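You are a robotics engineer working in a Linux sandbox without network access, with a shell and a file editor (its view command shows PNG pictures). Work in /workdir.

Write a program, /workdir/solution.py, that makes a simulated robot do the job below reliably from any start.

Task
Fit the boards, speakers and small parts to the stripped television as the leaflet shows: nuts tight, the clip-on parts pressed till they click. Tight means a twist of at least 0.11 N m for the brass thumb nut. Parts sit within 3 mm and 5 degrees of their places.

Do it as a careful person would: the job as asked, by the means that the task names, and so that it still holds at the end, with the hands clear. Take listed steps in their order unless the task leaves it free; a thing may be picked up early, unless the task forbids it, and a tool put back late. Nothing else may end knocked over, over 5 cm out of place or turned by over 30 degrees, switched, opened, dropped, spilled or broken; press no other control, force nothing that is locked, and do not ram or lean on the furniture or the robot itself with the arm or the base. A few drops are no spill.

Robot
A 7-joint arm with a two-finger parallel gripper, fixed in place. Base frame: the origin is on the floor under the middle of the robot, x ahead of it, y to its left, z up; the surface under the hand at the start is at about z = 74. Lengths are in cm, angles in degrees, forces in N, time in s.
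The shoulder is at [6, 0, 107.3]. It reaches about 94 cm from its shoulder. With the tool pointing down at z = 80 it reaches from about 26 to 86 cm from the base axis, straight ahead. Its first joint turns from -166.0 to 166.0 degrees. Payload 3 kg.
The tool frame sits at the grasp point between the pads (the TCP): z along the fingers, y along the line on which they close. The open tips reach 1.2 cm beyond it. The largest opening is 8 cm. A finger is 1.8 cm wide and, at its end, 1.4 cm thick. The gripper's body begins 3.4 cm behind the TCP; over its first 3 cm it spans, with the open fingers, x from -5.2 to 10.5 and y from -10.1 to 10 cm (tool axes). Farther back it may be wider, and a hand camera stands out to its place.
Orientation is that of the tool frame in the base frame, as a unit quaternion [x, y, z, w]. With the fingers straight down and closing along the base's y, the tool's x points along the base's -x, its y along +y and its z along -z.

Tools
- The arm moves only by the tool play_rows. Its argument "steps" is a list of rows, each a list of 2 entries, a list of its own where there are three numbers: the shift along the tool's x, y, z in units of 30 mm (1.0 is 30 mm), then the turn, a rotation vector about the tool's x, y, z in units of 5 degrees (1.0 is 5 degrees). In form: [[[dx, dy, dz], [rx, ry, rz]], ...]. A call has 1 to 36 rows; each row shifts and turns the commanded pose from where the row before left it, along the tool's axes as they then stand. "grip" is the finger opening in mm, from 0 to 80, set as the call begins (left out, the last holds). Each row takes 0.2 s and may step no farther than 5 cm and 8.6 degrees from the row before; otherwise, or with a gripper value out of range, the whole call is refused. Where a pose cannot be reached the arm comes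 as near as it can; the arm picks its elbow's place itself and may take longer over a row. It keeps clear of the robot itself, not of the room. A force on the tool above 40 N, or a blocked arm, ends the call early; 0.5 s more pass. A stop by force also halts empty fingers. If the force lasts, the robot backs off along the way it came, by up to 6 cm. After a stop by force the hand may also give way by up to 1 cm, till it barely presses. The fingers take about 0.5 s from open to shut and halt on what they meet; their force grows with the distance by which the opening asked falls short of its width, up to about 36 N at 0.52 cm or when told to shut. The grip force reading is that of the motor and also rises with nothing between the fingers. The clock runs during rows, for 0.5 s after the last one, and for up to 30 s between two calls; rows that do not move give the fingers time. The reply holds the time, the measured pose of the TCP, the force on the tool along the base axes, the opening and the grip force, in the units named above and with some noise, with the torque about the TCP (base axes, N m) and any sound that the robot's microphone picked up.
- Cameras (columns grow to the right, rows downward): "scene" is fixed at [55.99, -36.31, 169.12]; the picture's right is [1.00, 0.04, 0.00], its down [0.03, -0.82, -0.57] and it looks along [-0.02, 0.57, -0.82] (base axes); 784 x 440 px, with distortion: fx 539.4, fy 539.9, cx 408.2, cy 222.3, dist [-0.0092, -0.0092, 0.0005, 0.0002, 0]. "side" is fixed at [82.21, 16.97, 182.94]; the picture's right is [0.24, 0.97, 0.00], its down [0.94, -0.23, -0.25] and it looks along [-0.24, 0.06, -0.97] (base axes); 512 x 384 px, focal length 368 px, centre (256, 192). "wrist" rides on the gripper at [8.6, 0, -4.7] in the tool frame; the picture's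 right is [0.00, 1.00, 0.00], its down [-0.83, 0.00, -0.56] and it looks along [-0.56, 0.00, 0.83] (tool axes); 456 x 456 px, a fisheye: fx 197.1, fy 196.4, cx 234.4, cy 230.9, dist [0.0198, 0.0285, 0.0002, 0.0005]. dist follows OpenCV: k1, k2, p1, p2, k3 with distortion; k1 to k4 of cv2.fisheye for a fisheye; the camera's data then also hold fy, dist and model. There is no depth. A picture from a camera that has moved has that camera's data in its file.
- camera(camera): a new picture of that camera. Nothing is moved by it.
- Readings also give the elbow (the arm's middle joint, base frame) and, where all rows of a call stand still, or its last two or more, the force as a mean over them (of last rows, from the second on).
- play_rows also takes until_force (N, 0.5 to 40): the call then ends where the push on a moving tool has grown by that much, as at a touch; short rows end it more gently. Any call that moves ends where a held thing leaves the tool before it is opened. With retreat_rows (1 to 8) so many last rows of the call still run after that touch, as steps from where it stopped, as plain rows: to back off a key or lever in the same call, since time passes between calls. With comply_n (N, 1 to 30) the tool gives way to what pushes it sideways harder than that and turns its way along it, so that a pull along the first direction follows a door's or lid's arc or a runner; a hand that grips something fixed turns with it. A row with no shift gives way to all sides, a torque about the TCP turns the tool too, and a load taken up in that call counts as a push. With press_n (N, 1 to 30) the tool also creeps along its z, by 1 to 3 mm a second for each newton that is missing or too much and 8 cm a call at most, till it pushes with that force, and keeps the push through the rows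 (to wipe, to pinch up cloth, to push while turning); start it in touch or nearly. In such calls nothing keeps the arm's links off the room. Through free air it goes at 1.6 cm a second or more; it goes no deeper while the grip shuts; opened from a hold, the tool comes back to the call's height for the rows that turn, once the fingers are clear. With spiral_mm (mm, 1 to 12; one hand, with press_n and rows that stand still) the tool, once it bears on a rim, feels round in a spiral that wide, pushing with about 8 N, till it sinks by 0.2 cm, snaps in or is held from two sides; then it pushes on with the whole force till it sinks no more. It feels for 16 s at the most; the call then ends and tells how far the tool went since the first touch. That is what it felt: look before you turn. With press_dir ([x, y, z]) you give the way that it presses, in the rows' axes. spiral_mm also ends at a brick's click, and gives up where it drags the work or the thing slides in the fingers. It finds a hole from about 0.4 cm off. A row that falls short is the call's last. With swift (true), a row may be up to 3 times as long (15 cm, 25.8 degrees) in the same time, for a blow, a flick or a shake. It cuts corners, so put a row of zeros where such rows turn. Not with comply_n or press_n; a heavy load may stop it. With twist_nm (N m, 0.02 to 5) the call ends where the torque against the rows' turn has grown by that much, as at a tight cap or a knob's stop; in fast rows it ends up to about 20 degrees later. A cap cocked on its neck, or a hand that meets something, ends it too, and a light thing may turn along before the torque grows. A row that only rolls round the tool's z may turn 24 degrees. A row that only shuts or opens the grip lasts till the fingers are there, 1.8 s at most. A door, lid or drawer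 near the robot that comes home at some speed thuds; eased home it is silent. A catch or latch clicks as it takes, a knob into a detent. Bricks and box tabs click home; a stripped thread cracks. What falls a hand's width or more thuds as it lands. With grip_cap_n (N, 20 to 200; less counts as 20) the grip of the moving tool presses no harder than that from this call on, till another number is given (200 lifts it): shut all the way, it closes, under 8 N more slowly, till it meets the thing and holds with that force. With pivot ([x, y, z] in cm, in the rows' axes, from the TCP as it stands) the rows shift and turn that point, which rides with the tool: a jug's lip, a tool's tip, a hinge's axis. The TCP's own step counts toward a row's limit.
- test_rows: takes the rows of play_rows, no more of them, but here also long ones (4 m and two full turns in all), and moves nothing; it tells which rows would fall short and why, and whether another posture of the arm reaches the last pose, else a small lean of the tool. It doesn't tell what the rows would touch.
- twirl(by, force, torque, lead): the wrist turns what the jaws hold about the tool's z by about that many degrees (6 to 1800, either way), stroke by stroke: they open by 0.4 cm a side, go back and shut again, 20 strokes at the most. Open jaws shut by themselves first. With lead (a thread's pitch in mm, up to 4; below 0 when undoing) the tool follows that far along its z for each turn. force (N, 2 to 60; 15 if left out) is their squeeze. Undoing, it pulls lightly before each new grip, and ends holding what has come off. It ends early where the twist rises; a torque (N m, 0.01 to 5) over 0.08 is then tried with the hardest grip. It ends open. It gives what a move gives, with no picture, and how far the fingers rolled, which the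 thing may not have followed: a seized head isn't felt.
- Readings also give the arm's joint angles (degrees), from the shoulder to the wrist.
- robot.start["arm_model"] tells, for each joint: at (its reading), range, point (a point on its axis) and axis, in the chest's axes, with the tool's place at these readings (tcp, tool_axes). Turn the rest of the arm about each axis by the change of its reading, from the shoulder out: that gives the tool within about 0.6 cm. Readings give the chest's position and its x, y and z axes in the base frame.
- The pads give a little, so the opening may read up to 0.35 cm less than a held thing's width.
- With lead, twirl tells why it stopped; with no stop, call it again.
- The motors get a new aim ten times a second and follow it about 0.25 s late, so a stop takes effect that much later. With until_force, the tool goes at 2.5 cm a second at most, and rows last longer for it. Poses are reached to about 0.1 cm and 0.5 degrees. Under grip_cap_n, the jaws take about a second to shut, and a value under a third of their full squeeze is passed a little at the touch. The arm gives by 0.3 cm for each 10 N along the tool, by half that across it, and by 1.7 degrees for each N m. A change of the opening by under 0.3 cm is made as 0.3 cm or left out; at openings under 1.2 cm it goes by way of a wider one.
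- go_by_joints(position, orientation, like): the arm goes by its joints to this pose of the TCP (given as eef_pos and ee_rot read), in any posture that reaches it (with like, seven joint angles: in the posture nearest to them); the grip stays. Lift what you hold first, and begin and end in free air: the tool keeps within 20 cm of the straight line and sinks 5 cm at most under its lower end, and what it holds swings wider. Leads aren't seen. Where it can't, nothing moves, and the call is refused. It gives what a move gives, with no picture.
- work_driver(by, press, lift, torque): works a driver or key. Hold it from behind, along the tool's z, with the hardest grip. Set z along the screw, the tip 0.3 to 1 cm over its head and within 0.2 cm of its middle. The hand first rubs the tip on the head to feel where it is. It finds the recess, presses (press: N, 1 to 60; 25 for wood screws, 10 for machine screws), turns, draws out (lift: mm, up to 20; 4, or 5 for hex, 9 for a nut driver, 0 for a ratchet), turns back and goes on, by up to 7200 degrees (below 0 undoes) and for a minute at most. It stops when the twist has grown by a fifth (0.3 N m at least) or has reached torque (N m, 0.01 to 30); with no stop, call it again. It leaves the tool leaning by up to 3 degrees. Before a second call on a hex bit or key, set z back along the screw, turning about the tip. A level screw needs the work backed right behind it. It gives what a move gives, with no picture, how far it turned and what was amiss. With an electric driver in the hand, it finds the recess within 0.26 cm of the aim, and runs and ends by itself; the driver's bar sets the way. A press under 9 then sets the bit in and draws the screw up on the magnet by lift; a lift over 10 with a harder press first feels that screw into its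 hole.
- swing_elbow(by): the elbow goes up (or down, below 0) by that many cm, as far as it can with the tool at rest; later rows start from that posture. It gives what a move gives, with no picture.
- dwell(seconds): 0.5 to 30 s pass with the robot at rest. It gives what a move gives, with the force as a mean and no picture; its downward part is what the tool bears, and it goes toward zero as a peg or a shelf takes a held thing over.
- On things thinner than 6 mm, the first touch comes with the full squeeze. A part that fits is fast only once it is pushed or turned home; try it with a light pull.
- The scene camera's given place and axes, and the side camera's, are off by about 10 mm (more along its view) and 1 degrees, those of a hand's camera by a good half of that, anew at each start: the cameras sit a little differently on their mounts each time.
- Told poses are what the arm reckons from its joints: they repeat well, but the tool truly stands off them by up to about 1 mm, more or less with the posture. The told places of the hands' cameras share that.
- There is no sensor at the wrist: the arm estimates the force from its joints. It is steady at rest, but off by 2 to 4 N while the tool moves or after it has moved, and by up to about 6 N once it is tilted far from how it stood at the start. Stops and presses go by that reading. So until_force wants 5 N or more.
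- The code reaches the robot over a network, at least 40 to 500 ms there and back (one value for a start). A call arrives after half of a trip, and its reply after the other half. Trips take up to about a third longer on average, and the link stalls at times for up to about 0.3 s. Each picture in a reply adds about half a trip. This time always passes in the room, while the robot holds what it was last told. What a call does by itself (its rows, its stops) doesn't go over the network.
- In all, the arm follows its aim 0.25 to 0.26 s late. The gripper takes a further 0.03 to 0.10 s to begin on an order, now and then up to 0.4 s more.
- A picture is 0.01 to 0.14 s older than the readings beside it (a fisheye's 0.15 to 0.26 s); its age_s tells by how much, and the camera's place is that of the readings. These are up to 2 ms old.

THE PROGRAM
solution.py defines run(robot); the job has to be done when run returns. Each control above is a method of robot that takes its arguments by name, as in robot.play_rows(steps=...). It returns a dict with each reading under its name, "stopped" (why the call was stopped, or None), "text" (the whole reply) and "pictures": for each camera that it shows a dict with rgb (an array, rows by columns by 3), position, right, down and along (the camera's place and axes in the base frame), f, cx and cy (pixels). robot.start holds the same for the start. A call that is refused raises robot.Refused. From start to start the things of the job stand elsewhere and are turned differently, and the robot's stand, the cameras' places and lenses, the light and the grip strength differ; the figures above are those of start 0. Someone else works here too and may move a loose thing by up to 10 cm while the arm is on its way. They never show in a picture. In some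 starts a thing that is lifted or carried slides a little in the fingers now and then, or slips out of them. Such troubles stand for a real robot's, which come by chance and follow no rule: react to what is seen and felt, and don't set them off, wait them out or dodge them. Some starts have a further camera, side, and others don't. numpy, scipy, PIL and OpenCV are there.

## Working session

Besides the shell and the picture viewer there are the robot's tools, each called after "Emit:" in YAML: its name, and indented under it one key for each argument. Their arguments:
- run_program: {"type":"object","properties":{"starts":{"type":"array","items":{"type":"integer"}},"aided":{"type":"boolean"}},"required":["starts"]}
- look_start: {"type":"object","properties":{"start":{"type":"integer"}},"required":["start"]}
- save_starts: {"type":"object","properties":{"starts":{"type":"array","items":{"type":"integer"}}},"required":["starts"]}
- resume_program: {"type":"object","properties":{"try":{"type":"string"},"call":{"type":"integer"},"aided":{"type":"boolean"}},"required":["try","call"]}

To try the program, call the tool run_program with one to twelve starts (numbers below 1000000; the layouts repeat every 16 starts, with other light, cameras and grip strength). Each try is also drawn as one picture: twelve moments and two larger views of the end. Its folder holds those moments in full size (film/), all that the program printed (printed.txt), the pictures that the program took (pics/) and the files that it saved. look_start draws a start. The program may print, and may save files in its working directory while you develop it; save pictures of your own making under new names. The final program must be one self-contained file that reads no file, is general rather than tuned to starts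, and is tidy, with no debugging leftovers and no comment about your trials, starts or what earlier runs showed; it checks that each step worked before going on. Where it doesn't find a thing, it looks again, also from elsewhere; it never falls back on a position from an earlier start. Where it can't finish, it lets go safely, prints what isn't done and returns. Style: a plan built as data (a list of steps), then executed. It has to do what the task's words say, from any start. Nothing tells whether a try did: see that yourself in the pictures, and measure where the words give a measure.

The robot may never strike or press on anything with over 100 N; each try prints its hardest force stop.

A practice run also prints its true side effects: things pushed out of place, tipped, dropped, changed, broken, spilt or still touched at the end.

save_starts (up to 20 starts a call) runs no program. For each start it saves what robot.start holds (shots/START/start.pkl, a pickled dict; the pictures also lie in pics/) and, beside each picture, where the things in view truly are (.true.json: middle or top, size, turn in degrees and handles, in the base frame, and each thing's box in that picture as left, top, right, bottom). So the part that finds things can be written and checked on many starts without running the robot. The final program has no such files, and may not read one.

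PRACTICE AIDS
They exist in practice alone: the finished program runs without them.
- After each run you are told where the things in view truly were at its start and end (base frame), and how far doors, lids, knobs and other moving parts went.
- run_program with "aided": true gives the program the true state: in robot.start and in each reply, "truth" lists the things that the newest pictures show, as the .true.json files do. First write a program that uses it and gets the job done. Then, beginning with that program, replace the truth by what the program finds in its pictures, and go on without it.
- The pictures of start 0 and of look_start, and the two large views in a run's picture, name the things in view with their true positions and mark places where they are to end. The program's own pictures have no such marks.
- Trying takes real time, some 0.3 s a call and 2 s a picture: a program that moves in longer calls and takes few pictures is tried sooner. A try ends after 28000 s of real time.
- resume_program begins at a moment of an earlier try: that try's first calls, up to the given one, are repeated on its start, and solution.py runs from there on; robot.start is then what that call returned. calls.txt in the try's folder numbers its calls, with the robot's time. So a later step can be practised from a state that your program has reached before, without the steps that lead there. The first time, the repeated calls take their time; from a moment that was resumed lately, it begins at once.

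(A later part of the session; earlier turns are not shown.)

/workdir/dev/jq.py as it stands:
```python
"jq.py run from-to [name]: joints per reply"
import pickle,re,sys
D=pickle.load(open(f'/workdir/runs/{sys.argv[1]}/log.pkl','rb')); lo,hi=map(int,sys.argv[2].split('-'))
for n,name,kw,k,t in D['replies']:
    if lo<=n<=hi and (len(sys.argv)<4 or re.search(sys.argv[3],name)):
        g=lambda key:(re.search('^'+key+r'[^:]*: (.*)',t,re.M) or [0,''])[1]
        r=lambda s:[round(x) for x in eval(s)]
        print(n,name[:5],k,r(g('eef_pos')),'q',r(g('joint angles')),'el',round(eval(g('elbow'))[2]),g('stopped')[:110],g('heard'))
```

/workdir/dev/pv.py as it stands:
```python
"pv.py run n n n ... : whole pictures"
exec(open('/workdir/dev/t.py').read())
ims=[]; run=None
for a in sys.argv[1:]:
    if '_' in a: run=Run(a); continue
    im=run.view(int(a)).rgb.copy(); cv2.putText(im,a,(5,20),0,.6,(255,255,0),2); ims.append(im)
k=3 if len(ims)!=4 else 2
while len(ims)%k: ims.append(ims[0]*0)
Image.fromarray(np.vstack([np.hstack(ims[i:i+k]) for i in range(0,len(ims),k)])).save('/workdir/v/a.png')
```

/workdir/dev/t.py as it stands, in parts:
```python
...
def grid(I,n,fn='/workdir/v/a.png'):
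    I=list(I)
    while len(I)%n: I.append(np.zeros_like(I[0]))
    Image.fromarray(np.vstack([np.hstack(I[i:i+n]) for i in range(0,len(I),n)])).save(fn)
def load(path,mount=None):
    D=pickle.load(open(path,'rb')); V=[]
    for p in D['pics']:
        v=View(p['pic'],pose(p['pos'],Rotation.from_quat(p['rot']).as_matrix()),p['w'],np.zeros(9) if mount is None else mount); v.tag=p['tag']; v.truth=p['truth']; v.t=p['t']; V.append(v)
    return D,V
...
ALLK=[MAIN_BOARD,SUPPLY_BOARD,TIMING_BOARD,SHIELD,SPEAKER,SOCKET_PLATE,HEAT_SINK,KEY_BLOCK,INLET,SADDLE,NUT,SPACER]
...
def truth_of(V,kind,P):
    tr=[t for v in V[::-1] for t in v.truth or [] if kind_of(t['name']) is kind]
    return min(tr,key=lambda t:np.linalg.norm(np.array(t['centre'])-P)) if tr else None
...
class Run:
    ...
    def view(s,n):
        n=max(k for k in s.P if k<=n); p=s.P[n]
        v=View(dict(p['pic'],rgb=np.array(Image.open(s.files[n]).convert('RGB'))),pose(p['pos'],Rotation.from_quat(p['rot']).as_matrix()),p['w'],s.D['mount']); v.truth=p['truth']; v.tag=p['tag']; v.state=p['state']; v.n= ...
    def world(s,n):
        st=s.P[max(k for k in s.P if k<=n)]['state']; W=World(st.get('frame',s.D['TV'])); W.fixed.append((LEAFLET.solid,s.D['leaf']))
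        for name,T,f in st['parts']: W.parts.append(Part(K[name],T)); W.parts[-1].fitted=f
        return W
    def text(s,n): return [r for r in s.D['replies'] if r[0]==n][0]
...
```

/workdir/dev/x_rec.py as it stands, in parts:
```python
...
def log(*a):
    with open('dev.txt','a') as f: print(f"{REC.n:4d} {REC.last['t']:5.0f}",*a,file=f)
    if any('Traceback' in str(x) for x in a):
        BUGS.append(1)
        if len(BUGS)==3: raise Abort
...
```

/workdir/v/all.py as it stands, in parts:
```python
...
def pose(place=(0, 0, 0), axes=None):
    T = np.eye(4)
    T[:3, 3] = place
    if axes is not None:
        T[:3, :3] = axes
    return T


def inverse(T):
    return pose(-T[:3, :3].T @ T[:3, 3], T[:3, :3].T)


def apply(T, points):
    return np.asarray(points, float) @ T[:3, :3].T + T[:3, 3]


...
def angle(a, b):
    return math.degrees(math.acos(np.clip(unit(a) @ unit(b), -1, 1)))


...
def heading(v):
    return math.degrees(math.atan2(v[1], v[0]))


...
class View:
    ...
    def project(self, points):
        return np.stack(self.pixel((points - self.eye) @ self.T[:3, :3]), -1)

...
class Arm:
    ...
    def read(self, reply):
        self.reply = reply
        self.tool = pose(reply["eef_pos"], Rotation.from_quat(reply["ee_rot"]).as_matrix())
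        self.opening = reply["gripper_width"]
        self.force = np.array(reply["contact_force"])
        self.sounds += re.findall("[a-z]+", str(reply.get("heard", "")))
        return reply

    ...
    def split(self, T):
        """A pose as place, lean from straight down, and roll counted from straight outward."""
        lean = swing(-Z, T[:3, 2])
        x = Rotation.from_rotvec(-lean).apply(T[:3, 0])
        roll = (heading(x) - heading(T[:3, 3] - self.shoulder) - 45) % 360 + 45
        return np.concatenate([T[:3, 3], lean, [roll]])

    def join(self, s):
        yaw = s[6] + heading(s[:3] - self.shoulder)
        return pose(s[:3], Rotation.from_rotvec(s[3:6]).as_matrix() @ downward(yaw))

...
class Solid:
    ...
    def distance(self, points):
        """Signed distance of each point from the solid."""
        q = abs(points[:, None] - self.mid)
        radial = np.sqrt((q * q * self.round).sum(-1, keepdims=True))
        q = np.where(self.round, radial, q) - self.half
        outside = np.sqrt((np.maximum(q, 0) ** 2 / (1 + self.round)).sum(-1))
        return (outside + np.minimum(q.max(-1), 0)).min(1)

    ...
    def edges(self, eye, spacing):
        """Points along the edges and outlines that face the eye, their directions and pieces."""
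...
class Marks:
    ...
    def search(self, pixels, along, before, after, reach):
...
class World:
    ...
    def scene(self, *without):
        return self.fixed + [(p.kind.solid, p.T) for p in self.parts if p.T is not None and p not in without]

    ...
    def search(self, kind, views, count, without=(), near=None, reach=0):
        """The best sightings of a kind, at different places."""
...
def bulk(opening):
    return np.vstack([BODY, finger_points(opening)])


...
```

```bash
cd /workdir/dev; export OMP_NUM_THREADS=1 OPENBLAS_NUM_THREADS=1; python lg.py 020_start4 5 9 'trouble|blocked|pick|FAIL|identify' | cut -c1-200 | tail -50
```

```text
# 020_start4
268 588 == 5 thumb nut 1069
274 602 identify thumb nut 1.00/0.47/0.27 t0/0 e[0 -.1 .]
276 607 pick axY o2.8 G[0 0 2.] sl0 tilt0 c-.04 share .43 moved [.03 0 .01]
322 806 == 6 thumb nut 1461
328 822 identify thumb nut .92/0.46/0.33 t0/0 e[0 -.1 -.]
330 832 pick axY o2.8 G[0 0 1.9] sl0 tilt0 c-.03 share .43 moved [.02 -.03 .01]
376 1030 == 7 thumb nut 1876
382 1044 identify thumb nut .87/0.43/0.25 t0/0 e[0 -.1 -.]
384 1050 pick axY o2.8 G[0 0 1.9] sl0 tilt0 c-.03 share .44 moved [.02 0 .01]
430 1262 == 8 thumb nut 2339
436 1276 identify thumb nut .92/0.37/0.23 t90/90 e[.1 -.1 .]
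438 1283 pick axZ o2.2 G[1.4 0 .7] sl90 tilt0 c5.11 share .32 moved [-.01 0 .01]
453 1315 identify thumb nut .97/0.36/0.26 t89/90 e[-.1 -.1 .]
455 1321 pick axY o2.4 G[1. 0 1.6] sl40 tilt49 c0.88 share .43 moved [-.02 -.03 .]
458 1325 blocked .6800033923560068 [2.2 -1.1 1.3]
459 1326 trouble the fingers met something on their way to the thumb nut 2.46
466 1339 identify thumb nut .99/0.43/0.26 t90/90 e[-.1 -.1 .1]
468 1345 pick axY o2.4 G[.9 0 1.6] sl40 tilt50 c0.87 share .40 moved [.05 -.03 .01]
471 1350 blocked .8154504379644085 [-.1 -.5 2.7]
472 1351 trouble the fingers met something on their way to the thumb nut 2.38
479 1364 identify thumb nut 1.00/0.46/0.32 t91/90 e[-.1 -.1 .]
481 1370 pick axY o2.4 G[1. 0 1.6] sl40 tilt51 c0.95 share .44 moved [-.01 0 .]
484 1375 blocked 1.0869571037159111 [-.2 -.5 2.8]
485 1376 trouble the fingers met something on their way to the thumb nut 2.4
492 1388 identify thumb nut .98/0.43/0.29 t91/90 e[-.1 -.1 .]
494 1394 pick axY o2.4 G[1. 0 1.6] sl40 tilt51 c0.91 share .41 moved [.02 -.02 .01]
497 1399 blocked .879934939541592 [1.5 -.6 3.7]
498 1400 trouble the fingers met something on their way to the thumb nut 2.42
505 1413 identify thumb nut .96/0.42/0.20 t90/90 e[-.1 -.1 .]
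507 1419 pick axY o2.4 G[1. 0 1.6] sl40 tilt50 c0.87 share .42 moved [.01 -.01 .01]
510 1424 blocked .7773833920778414 [1.8 -.3 2.]
511 1425 trouble the fingers met something on their way to the thumb nut 2.4
518 1437 identify thumb nut .98/0.42/0.24 t90/90 e[-.1 -.1 .1]
520 1443 pick axY o2.4 G[.9 0 1.6] sl40 tilt50 c0.87 share .40 moved [-.02 -.01 .01]
522 1447 blocked .9295158765114283 [2.9 -.8 1.9]
523 1448 trouble the fingers met something on their way to the thumb nut 2.37
524 1449 FAIL the fingers met something on their way to the thumb nut
524 1449 == 9 socket plate 2557
530 1460 identify socket plate -.01/0.17/-.01 t8
541 1483 identify socket plate 1.31/0.68/1.31 t1
543 1489 pick axX o1.6 G[0 0 2.8] sl0 tilt1 c-.16 share .56 moved [.06 0 -.01]
```

```bash
cd /workdir/dev; export OMP_NUM_THREADS=1 OPENBLAS_NUM_THREADS=1; python jq.py 020_start4 453-473; python - <<'E'
exec(open('/workdir/dev/t.py').read())
R=Run('020_start4')
for n in (456,457,458): print(R.text(n)[2], R.text(n)[4][:900],'\n')
print(apply(inverse(R.D['TV']),R.view(455).tool[:3,3]))
E
python pv.py 020_start4 455 468 020_start0 721 726
```

```text
454 play_ 14 [65, 10, 78] q [-5, 40, 4, 110, 63, 55, 38] el 126  
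456 play_ 4 [65, 10, 78] q [-4, 41, 4, 109, 64, 54, 38] el 126  
457 play_ 4 [64, 11, 77] q [-4, 42, 5, 109, 64, 53, 37] el 125  
458 play_ 3 [65, 11, 77] q [-4, 42, 5, 109, 65, 52, 37] el 125 the force on the tool changed by as much as was asked; the commanded pose now lies on the row's line, as far a 
459 play_ 1 [64, 10, 78] q [-5, 41, 4, 109, 62, 56, 38] el 126  
460 play_ 1 [64, 10, 80] q [-5, 38, 4, 110, 62, 57, 40] el 127  
461 play_ 10 [65, 10, 80] q [29, 35, -18, 115, 19, 33, 75] el 129  
463 play_ 20 [64, 15, 80] q [-2, 35, 17, 115, -18, 32, -75] el 129  
465 play_ 13 [64, 13, 80] q [14, 33, -1, 116, 2, 31, -2] el 129  
467 play_ 19 [64, 10, 78] q [-12, 40, 11, 111, 61, 51, 39] el 126  
469 play_ 5 [65, 11, 78] q [-11, 42, 12, 110, 61, 50, 39] el 126  
470 play_ 4 [65, 11, 77] q [-11, 42, 12, 110, 63, 48, 38] el 125  
471 play_ 4 [65, 11, 77] q [-11, 42, 12, 110, 63, 48, 38] el 125 the force on the tool changed by as much as was asked; the commanded pose now lies on the row's line, as far a 
472 play_ 1 [64, 10, 78] q [-12, 40, 11, 111, 60, 52, 40] el 126  
473 play_ 1 [64, 10, 80] q [-12, 38, 11, 112, 60, 53, 42] el 127  
{'until_force': 8} t: 1322.4
eef_pos: [64.53, 10.43, 77.66]
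ee_rot: [0.644, 0.642, 0.292, -0.297]
contact_force: [1.0, -1.2, 1.8]
moment: [-0.17, 0.12, 0.18]
gripper_width: 2.46
finger_force: 0.1
joint angles: [-4.4, 41.2, 4.1, 109.1, 63.5, 54.1, 38.4]
elbow: [33.01, -1.5, 125.69]
joints allow a turn about the tool's z of: [80.0, -310.0]
chest position: [-0.01, 0.01, 107.32]
chest axes: [[1.0, 0.0, 0.0], [0.0, 1.0, 0.0], [0.0, 0.0, 1.0]] 

{'until_force': 8} t: 1323.9
eef_pos: [64.5, 11.35, 77.09]
ee_rot: [0.64, 0.645, 0.295, -0.296]
contact_force: [0.2, -2.6, 1.5]
moment: [-0.07, 0.07, -0.04]
gripper_width: 2.46
finger_force: 0.0
joint angles: [-4.1, 42.0, 4.8, 108.9, 64.3, 53.2, 37.4]
elbow: [33.2, -1.31, 125.3]
joints allow a turn about the tool's z of: [80.0, -310.0]
chest position: [-0.01, 0.01, 107.32]
chest axes: [[1.0, 0.0, 0.0], [0.0, 1.0, 0.0], [0.0, 0.0, 1.0]] 

{'until_force': 8} t: 1325.3
eef_pos: [64.56, 11.38, 77.0]
ee_rot: [0.641, 0.646, 0.297, -0.289]
contact_force: [2.2, -1.1, 1.3]
moment: [-0.11, 0.27, 0.15]
gripper_width: 2.46
finger_force: 0.0
joint angles: [-4.0, 41.8, 4.9, 109.3, 64.9, 52.2, 36.7]
elbow: [33.2, -1.21, 125.4]
joints allow a turn about the tool's z of: [80.0, -310.0]
chest position: [-0.01, 0.01, 107.32]
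chest axes: [[1.0, 0.0, 0.0], [0.0, 1.0, 0.0], [0.0, 0.0, 1.0]]
stopped in row 3: the force on the tool changed by as much as was asked; the commanded pose now lies on the row's line, as far along as the tool got 

[ 36.804 -17.83    2.   ]
```

View /workdir/v/a.png

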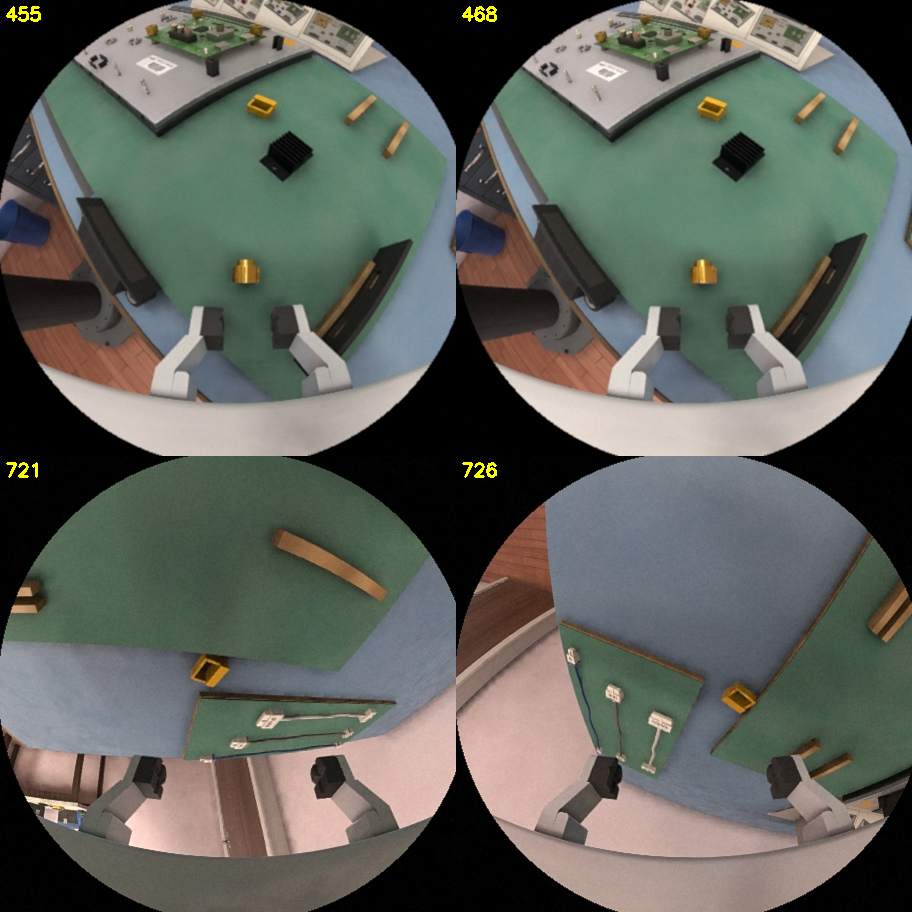

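```bash
cd /workdir/dev; export OMP_NUM_THREADS=1 OPENBLAS_NUM_THREADS=1; cat > c_b.py <<'E'
exec(open('/workdir/dev/t.py').read())
import re
np.set_printoptions(precision=2,suppress=True)
R=Run('020_start4'); W=R.world(455); F=inverse(W.frame)
def tool(n):
    t=R.text(n)[4]; g=lambda k: eval(re.search('^'+k+': (.*)',t,re.M)[1]); return pose(g('eef_pos'),Rotation.from_quat(g('ee_rot')).as_matrix())
for p in W.parts:
    if p.T is not None and not p.fitted:
        t=truth_of([R.view(n) for n in (436,438,453,455)],p.kind,p.centre)
        if np.linalg.norm(p.centre-tool(458)[:3,3])<25: print(p.kind.name,apply(F,p.centre),round(angle(p.T[:3,2],Z)), t and (apply(F,t['centre']),t['tilt']))
for n in (458,471,484,497,510,522):
    T=tool(n); P=apply(T,bulk(2.4)); print(n,apply(F,T[:3,3]),(F@T)[:3,2])
    for solid,Q in W.scene():
        d=solid.distance(apply(inverse(Q),P)); k=d.argmin()
        if d[k]<1.5: print('   ',[q.name for q in ALLK if q.solid is solid] or 'fixed',d[k].round(2),bulk(2.4)[k],apply(F,P[k]))
E
python c_b.py; ls ../runs/020_start4/film | head -20
```

```text
socket plate [ 25.97 -20.74  -0.3 ] 14 None
speaker [ 26.85 -21.41  -0.85] 26 (array([ 26.79, -21.69,  -0.9 ]), 30)
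heat sink [30.53 -6.28 -0.77] 0 (array([30.48, -6.19, -0.8 ]), 0)
cable saddle [25.15 -3.62 -0.94] 89 None
thumb nut [ 34.52 -15.39  -0.88] 89 (array([ 34.48, -15.23,  -0.9 ]), 90)
458 [ 35.53 -16.33   0.6 ] [-0.53  0.54 -0.66]
    fixed 0.73 [-0.9 -2.6  1.2] [ 33.49 -17.94  -0.9 ]
    ['thumb nut'] 0.49 [-0.9 -1.2  1.2] [ 34.47 -16.95  -0.88]
471 [ 35.64 -16.39   0.66] [-0.51  0.57 -0.64]
    fixed 0.8 [-0.9 -2.6  1.2] [ 33.52 -17.89  -0.83]
    ['thumb nut'] 0.49 [-0.9 -1.2  1.2] [ 34.54 -16.94  -0.81]
484 [ 35.9  -16.62   0.7 ] [-0.53  0.56 -0.64]
    fixed 0.85 [-0.9 -2.6  1.2] [ 33.79 -18.17  -0.78]
    ['thumb nut'] 0.57 [ 0.  -1.2  1.2] [ 34.4  -16.79  -0.08]
497 [ 35.67 -16.46   0.7 ] [-0.53  0.55 -0.64]
    fixed 0.84 [-0.9 -2.6  1.2] [ 33.58 -18.02  -0.79]
    ['thumb nut'] 0.58 [ 0.  -1.2  1.2] [ 34.17 -16.63  -0.08]
510 [ 35.54 -16.41   0.64] [-0.52  0.55 -0.65]
    fixed 0.78 [-0.9 -2.6  1.2] [ 33.45 -17.97  -0.85]
    ['thumb nut'] 0.54 [-0.9 -1.2  1.2] [ 34.46 -17.    -0.83]
522 [ 35.61 -16.52   0.74] [-0.53  0.55 -0.64]
    fixed 0.91 [-0.9 -2.6  1.2] [ 33.5  -18.08  -0.72]
    ['thumb nut'] 0.64 [0.  1.2 1.2] [ 35.83 -15.02  -0.02]
00_0s.png
01_53s.png
02_126s.png
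03_202s.png
04_314s.png
05_496s.png
06_710s.png
07_1053s.png
08_1370s.png
09_1689s.png
10_1972s.png
11_2382s.png
```

```bash
cd /workdir/dev; export OMP_NUM_THREADS=1 OPENBLAS_NUM_THREADS=1; python lg.py 020_start5 12 19 'trouble|FAIL' | cut -c1-200 | awk 'NR%3==1' | tail -20; cat > c_b.py <<'E'
exec(open('/workdir/dev/t.py').read())
np.set_printoptions(precision=2,suppress=True)
for d in sorted(glob.glob('/workdir/runs/020*')):
    R=Run(d.split('/')[-1]); F=inverse(R.D['TV']); L=F@R.D['leaf']; print(d[-7:],L[:3,3],round(heading(L[:3,0])),'shoulder',apply(F,(6,0,0))[:2])
E
python c_b.py
```

```text
# 020_start5
545 1558 trouble there is no way to take the supply board 8.0
566 1604 trouble there is no way to take the supply board 8.0
574 1622 == 13 timing board 3096
659 1793 == 16 speaker 3395
762 2024 trouble there is no way to take the cable saddle 7.96
783 2078 trouble there is no way to take the cable saddle 7.96
798 2121 FAIL there is no way to take the cable saddle
_start0 [ 0.  22.  11.4] -3 shoulder [-12.73 -61.22]
start10 [ 1.5 24.  11.4] -9 shoulder [ -2.76 -51.06]
start14 [-3.  22.  11.4] -3 shoulder [ -2.8  -66.06]
_start2 [-0.  23.  11.4] -3 shoulder [ -2.75 -61.09]
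_start3 [ 4.5 23.  11.4] -6 shoulder [ -2.71 -61.11]
_start4 [ 6.  25.  11.4] -3 shoulder [  2.23 -66.02]
_start5 [ 9.  23.  11.4] 6 shoulder [ -2.76 -61.12]
_start6 [-3.  21.  11.4] -3 shoulder [  2.25 -66.02]
_start8 [-1.5 24.  11.4] -6 shoulder [ -7.73 -51.04]
_start9 [ 3.  25.  11.4] 18 shoulder [ -2.81 -54.73]
```

```bash
cd /workdir/dev; export OMP_NUM_THREADS=1 OPENBLAS_NUM_THREADS=1; python dp.py 020_start5 762 'cable saddle' | cut -c1-250; cat > c_b.py <<'E'
exec(open('/workdir/dev/t.py').read())
np.set_printoptions(precision=2,suppress=True)
R=Run('020_start5'); W=R.world(762); ns=sorted(R.P)
ims=[]
for n in (ns[3],ns[4],758,762):
    v=R.view(n); im=v.rgb.copy(); solid,T=W.fixed[2]; pts,_,_=solid.edges(apply(inverse(T),v.eye),.5)
    for q in v.project(apply(T,pts)): cv2.circle(im,tuple(int(a) for a in q),1,(255,0,0),-1)
    ims.append(im)
grid(ims,2)
E
python c_b.py
```

```text
at [23.84 10.   -0.94] r 76.0 axes [-0.64 -0.77 -0.01  0.   -0.01  1.   -0.77  0.64  0.01] outward 70
('X', np.float64(2.2), 5) 0:body 12:body 22:body 33:body 41:body 46:body 50:body 0:body 12:body 22:body 33:body 41:body 46:body 50:body
('X', np.float64(2.2), -175) 0:body 12:body -12:body 22:body -22:body -28:body -33:body -38:body -43:body 0:body 12:body -12:body 22:body -22:body -28:body -33:body -38:body -43:body
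('Z', np.float64(1.9), -85) 0:body 12:body -12:body 22:body 33:body 0:body 12:body -12:body 22:body 33:body
('Z', np.float64(1.9), 95) 0:body 12:body -12:body -22:body -28:body -33:body -38:body 0:body 12:body -12:body -22:body -28:body -33:body -38:body
```

View /workdir/v/a.png

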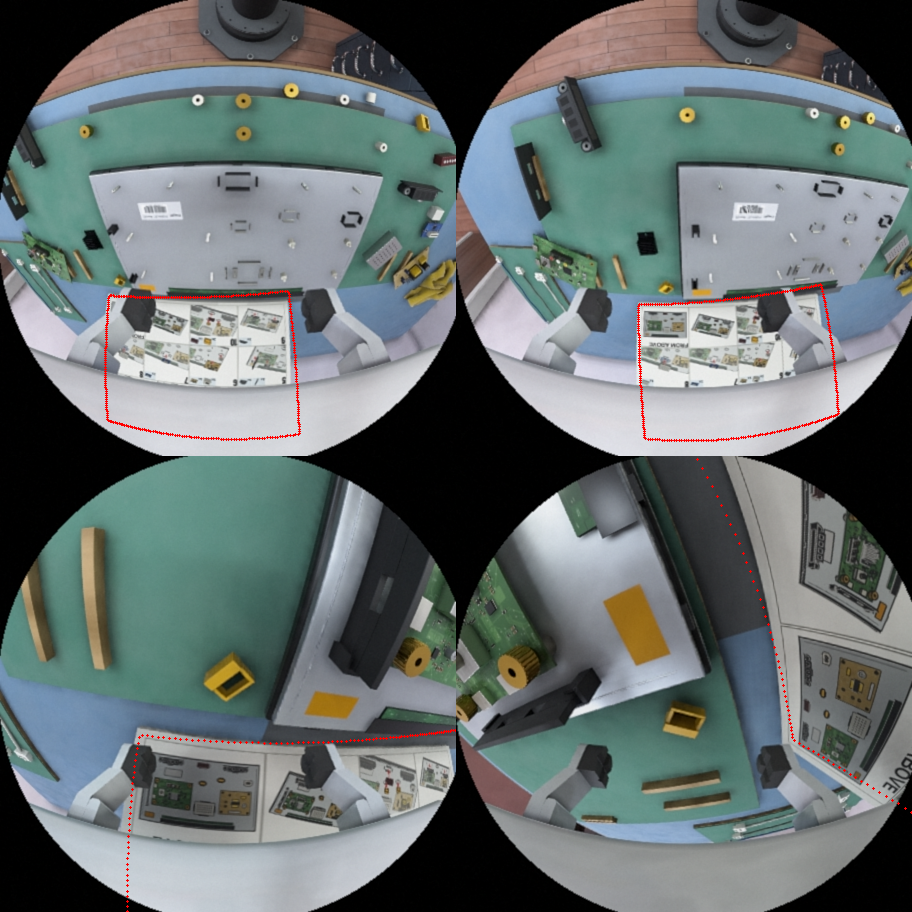

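```bash
cd /workdir/dev; export OMP_NUM_THREADS=1 OPENBLAS_NUM_THREADS=1; cat > c_q.py <<'E'
import pickle,re,sys,glob,numpy as np
for d in sorted(glob.glob('/workdir/runs/'+sys.argv[1])):
    D=pickle.load(open(d+'/log.pkl','rb')); Q=[];N=[]
    for n,name,kw,k,t in D['replies']:
        m=re.search(r'^joint angles: (.*)',t,re.M)
        if m: Q.append(eval(m[1])); N.append(n)
    Q=np.array(Q); print(d[-8:],'q3 max',abs(Q[:,2]).max().round(),'n>45',(abs(Q[:,2])>45).sum(),'n>70',(abs(Q[:,2])>70).sum(),'first>70',[N[i] for i in np.flatnonzero(abs(Q[:,2])>70)[:3]],'q5 max',abs(Q[:,4]).max().round(),'q2 min',Q[:,1].min())
E
python c_q.py '020*'; python jq.py 020_start9 1-400 | awk '{print}' | python -c "
import sys,re
L=sys.stdin.read().splitlines(); k=[i for i,l in enumerate(L) if abs(eval(re.search(r'q (\[.*?\])',l)[1])[2])>70][0]
print('\n'.join(l[:100] for l in L[k-10:k+12]))"
```

```text
0_start0 q3 max 51.0 n>45 2 n>70 0 first>70 [] q5 max 80.0 q2 min -3.1
_start10 q3 max 162.0 n>45 141 n>70 111 first>70 [46, 48, 49] q5 max 87.0 q2 min -88.7
_start14 q3 max 63.0 n>45 11 n>70 0 first>70 [] q5 max 64.0 q2 min -4.3
0_start2 q3 max 55.0 n>45 2 n>70 0 first>70 [] q5 max 73.0 q2 min -4.9
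0_start3 q3 max 50.0 n>45 2 n>70 0 first>70 [] q5 max 60.0 q2 min -5.0
0_start4 q3 max 56.0 n>45 11 n>70 0 first>70 [] q5 max 65.0 q2 min 4.5
0_start5 q3 max 51.0 n>45 7 n>70 0 first>70 [] q5 max 73.0 q2 min -6.0
0_start6 q3 max 50.0 n>45 11 n>70 0 first>70 [] q5 max 92.0 q2 min 3.3
0_start8 q3 max 41.0 n>45 0 n>70 0 first>70 [] q5 max 38.0 q2 min -23.2
0_start9 q3 max 150.0 n>45 66 n>70 42 first>70 [44, 46, 48] q5 max 90.0 q2 min -82.6
26 play_ 27 [49, 23, 78] q [26, 25, 2, 138, -3, 17, -12] el 133 the force on the tool changed by as 
27 play_ 2 [49, 23, 82] q [25, 17, 3, 140, -2, 23, -12] el 135  
28 play_ 11 [67, 3, 94] q [6, 20, -3, 113, 1, 47, -43] el 134  
30 play_ 11 [80, 24, 95] q [15, 52, 5, 58, -4, 71, -53] el 120  
32 play_ 19 [13, 57, 94] q [62, 15, 21, 121, -8, 45, 43] el 136  
34 play_ 10 [28, 69, 94] q [60, 40, 16, 81, -12, 61, 35] el 126  
36 play_ 13 [31, 32, 80] q [42, 14, 9, 153, -9, 13, 35] el 136  
38 play_ 24 [26, 30, 80] q [4, 14, 41, 159, -44, 14, -116] el 136  
40 play_ 13 [29, 30, 80] q [18, 11, 28, 158, -24, 13, -44] el 137  
42 play_ 8 [30, 28, 89] q [12, -13, 41, 161, 18, 30, -77] el 140  
44 play_ 18 [26, 33, 89] q [-9, -21, 74, 157, 36, 35, 69] el 138  
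46 play_ 9 [27, 43, 80] q [-63, -32, 134, 137, 50, 29, 52] el 131  
48 play_ 24 [22, 45, 80] q [-70, -26, 147, 138, 36, 24, -112] el 133  
50 play_ 17 [23, 42, 81] q [-76, -26, 145, 130, 20, 51, -194] el 133  
52 play_ 8 [18, 53, 83] q [-71, -26, 150, 128, 25, 31, -197] el 132  
54 play_ 15 [19, 49, 83] q [-50, -31, 129, 133, 44, 35, -94] el 132  
56 play_ 16 [15, 50, 83] q [-49, -28, 133, 134, 40, 32, 35] el 132  
58 play_ 8 [14, 49, 90] q [-36, -17, 118, 136, 25, 38, 46] el 136  
60 play_ 20 [21, 51, 90] q [-67, -16, 141, 130, 16, 39, -134] el 136  
62 play_ 8 [21, 53, 82] q [-68, -32, 145, 124, 34, 33, -146] el 131  
64 play_ 16 [18, 50, 82] q [-50, -34, 131, 131, 48, 35, -32] el 130  
66 play_ 13 [16, 53, 81] q [-51, -36, 133, 126, 46, 37, 62] el 129  
```

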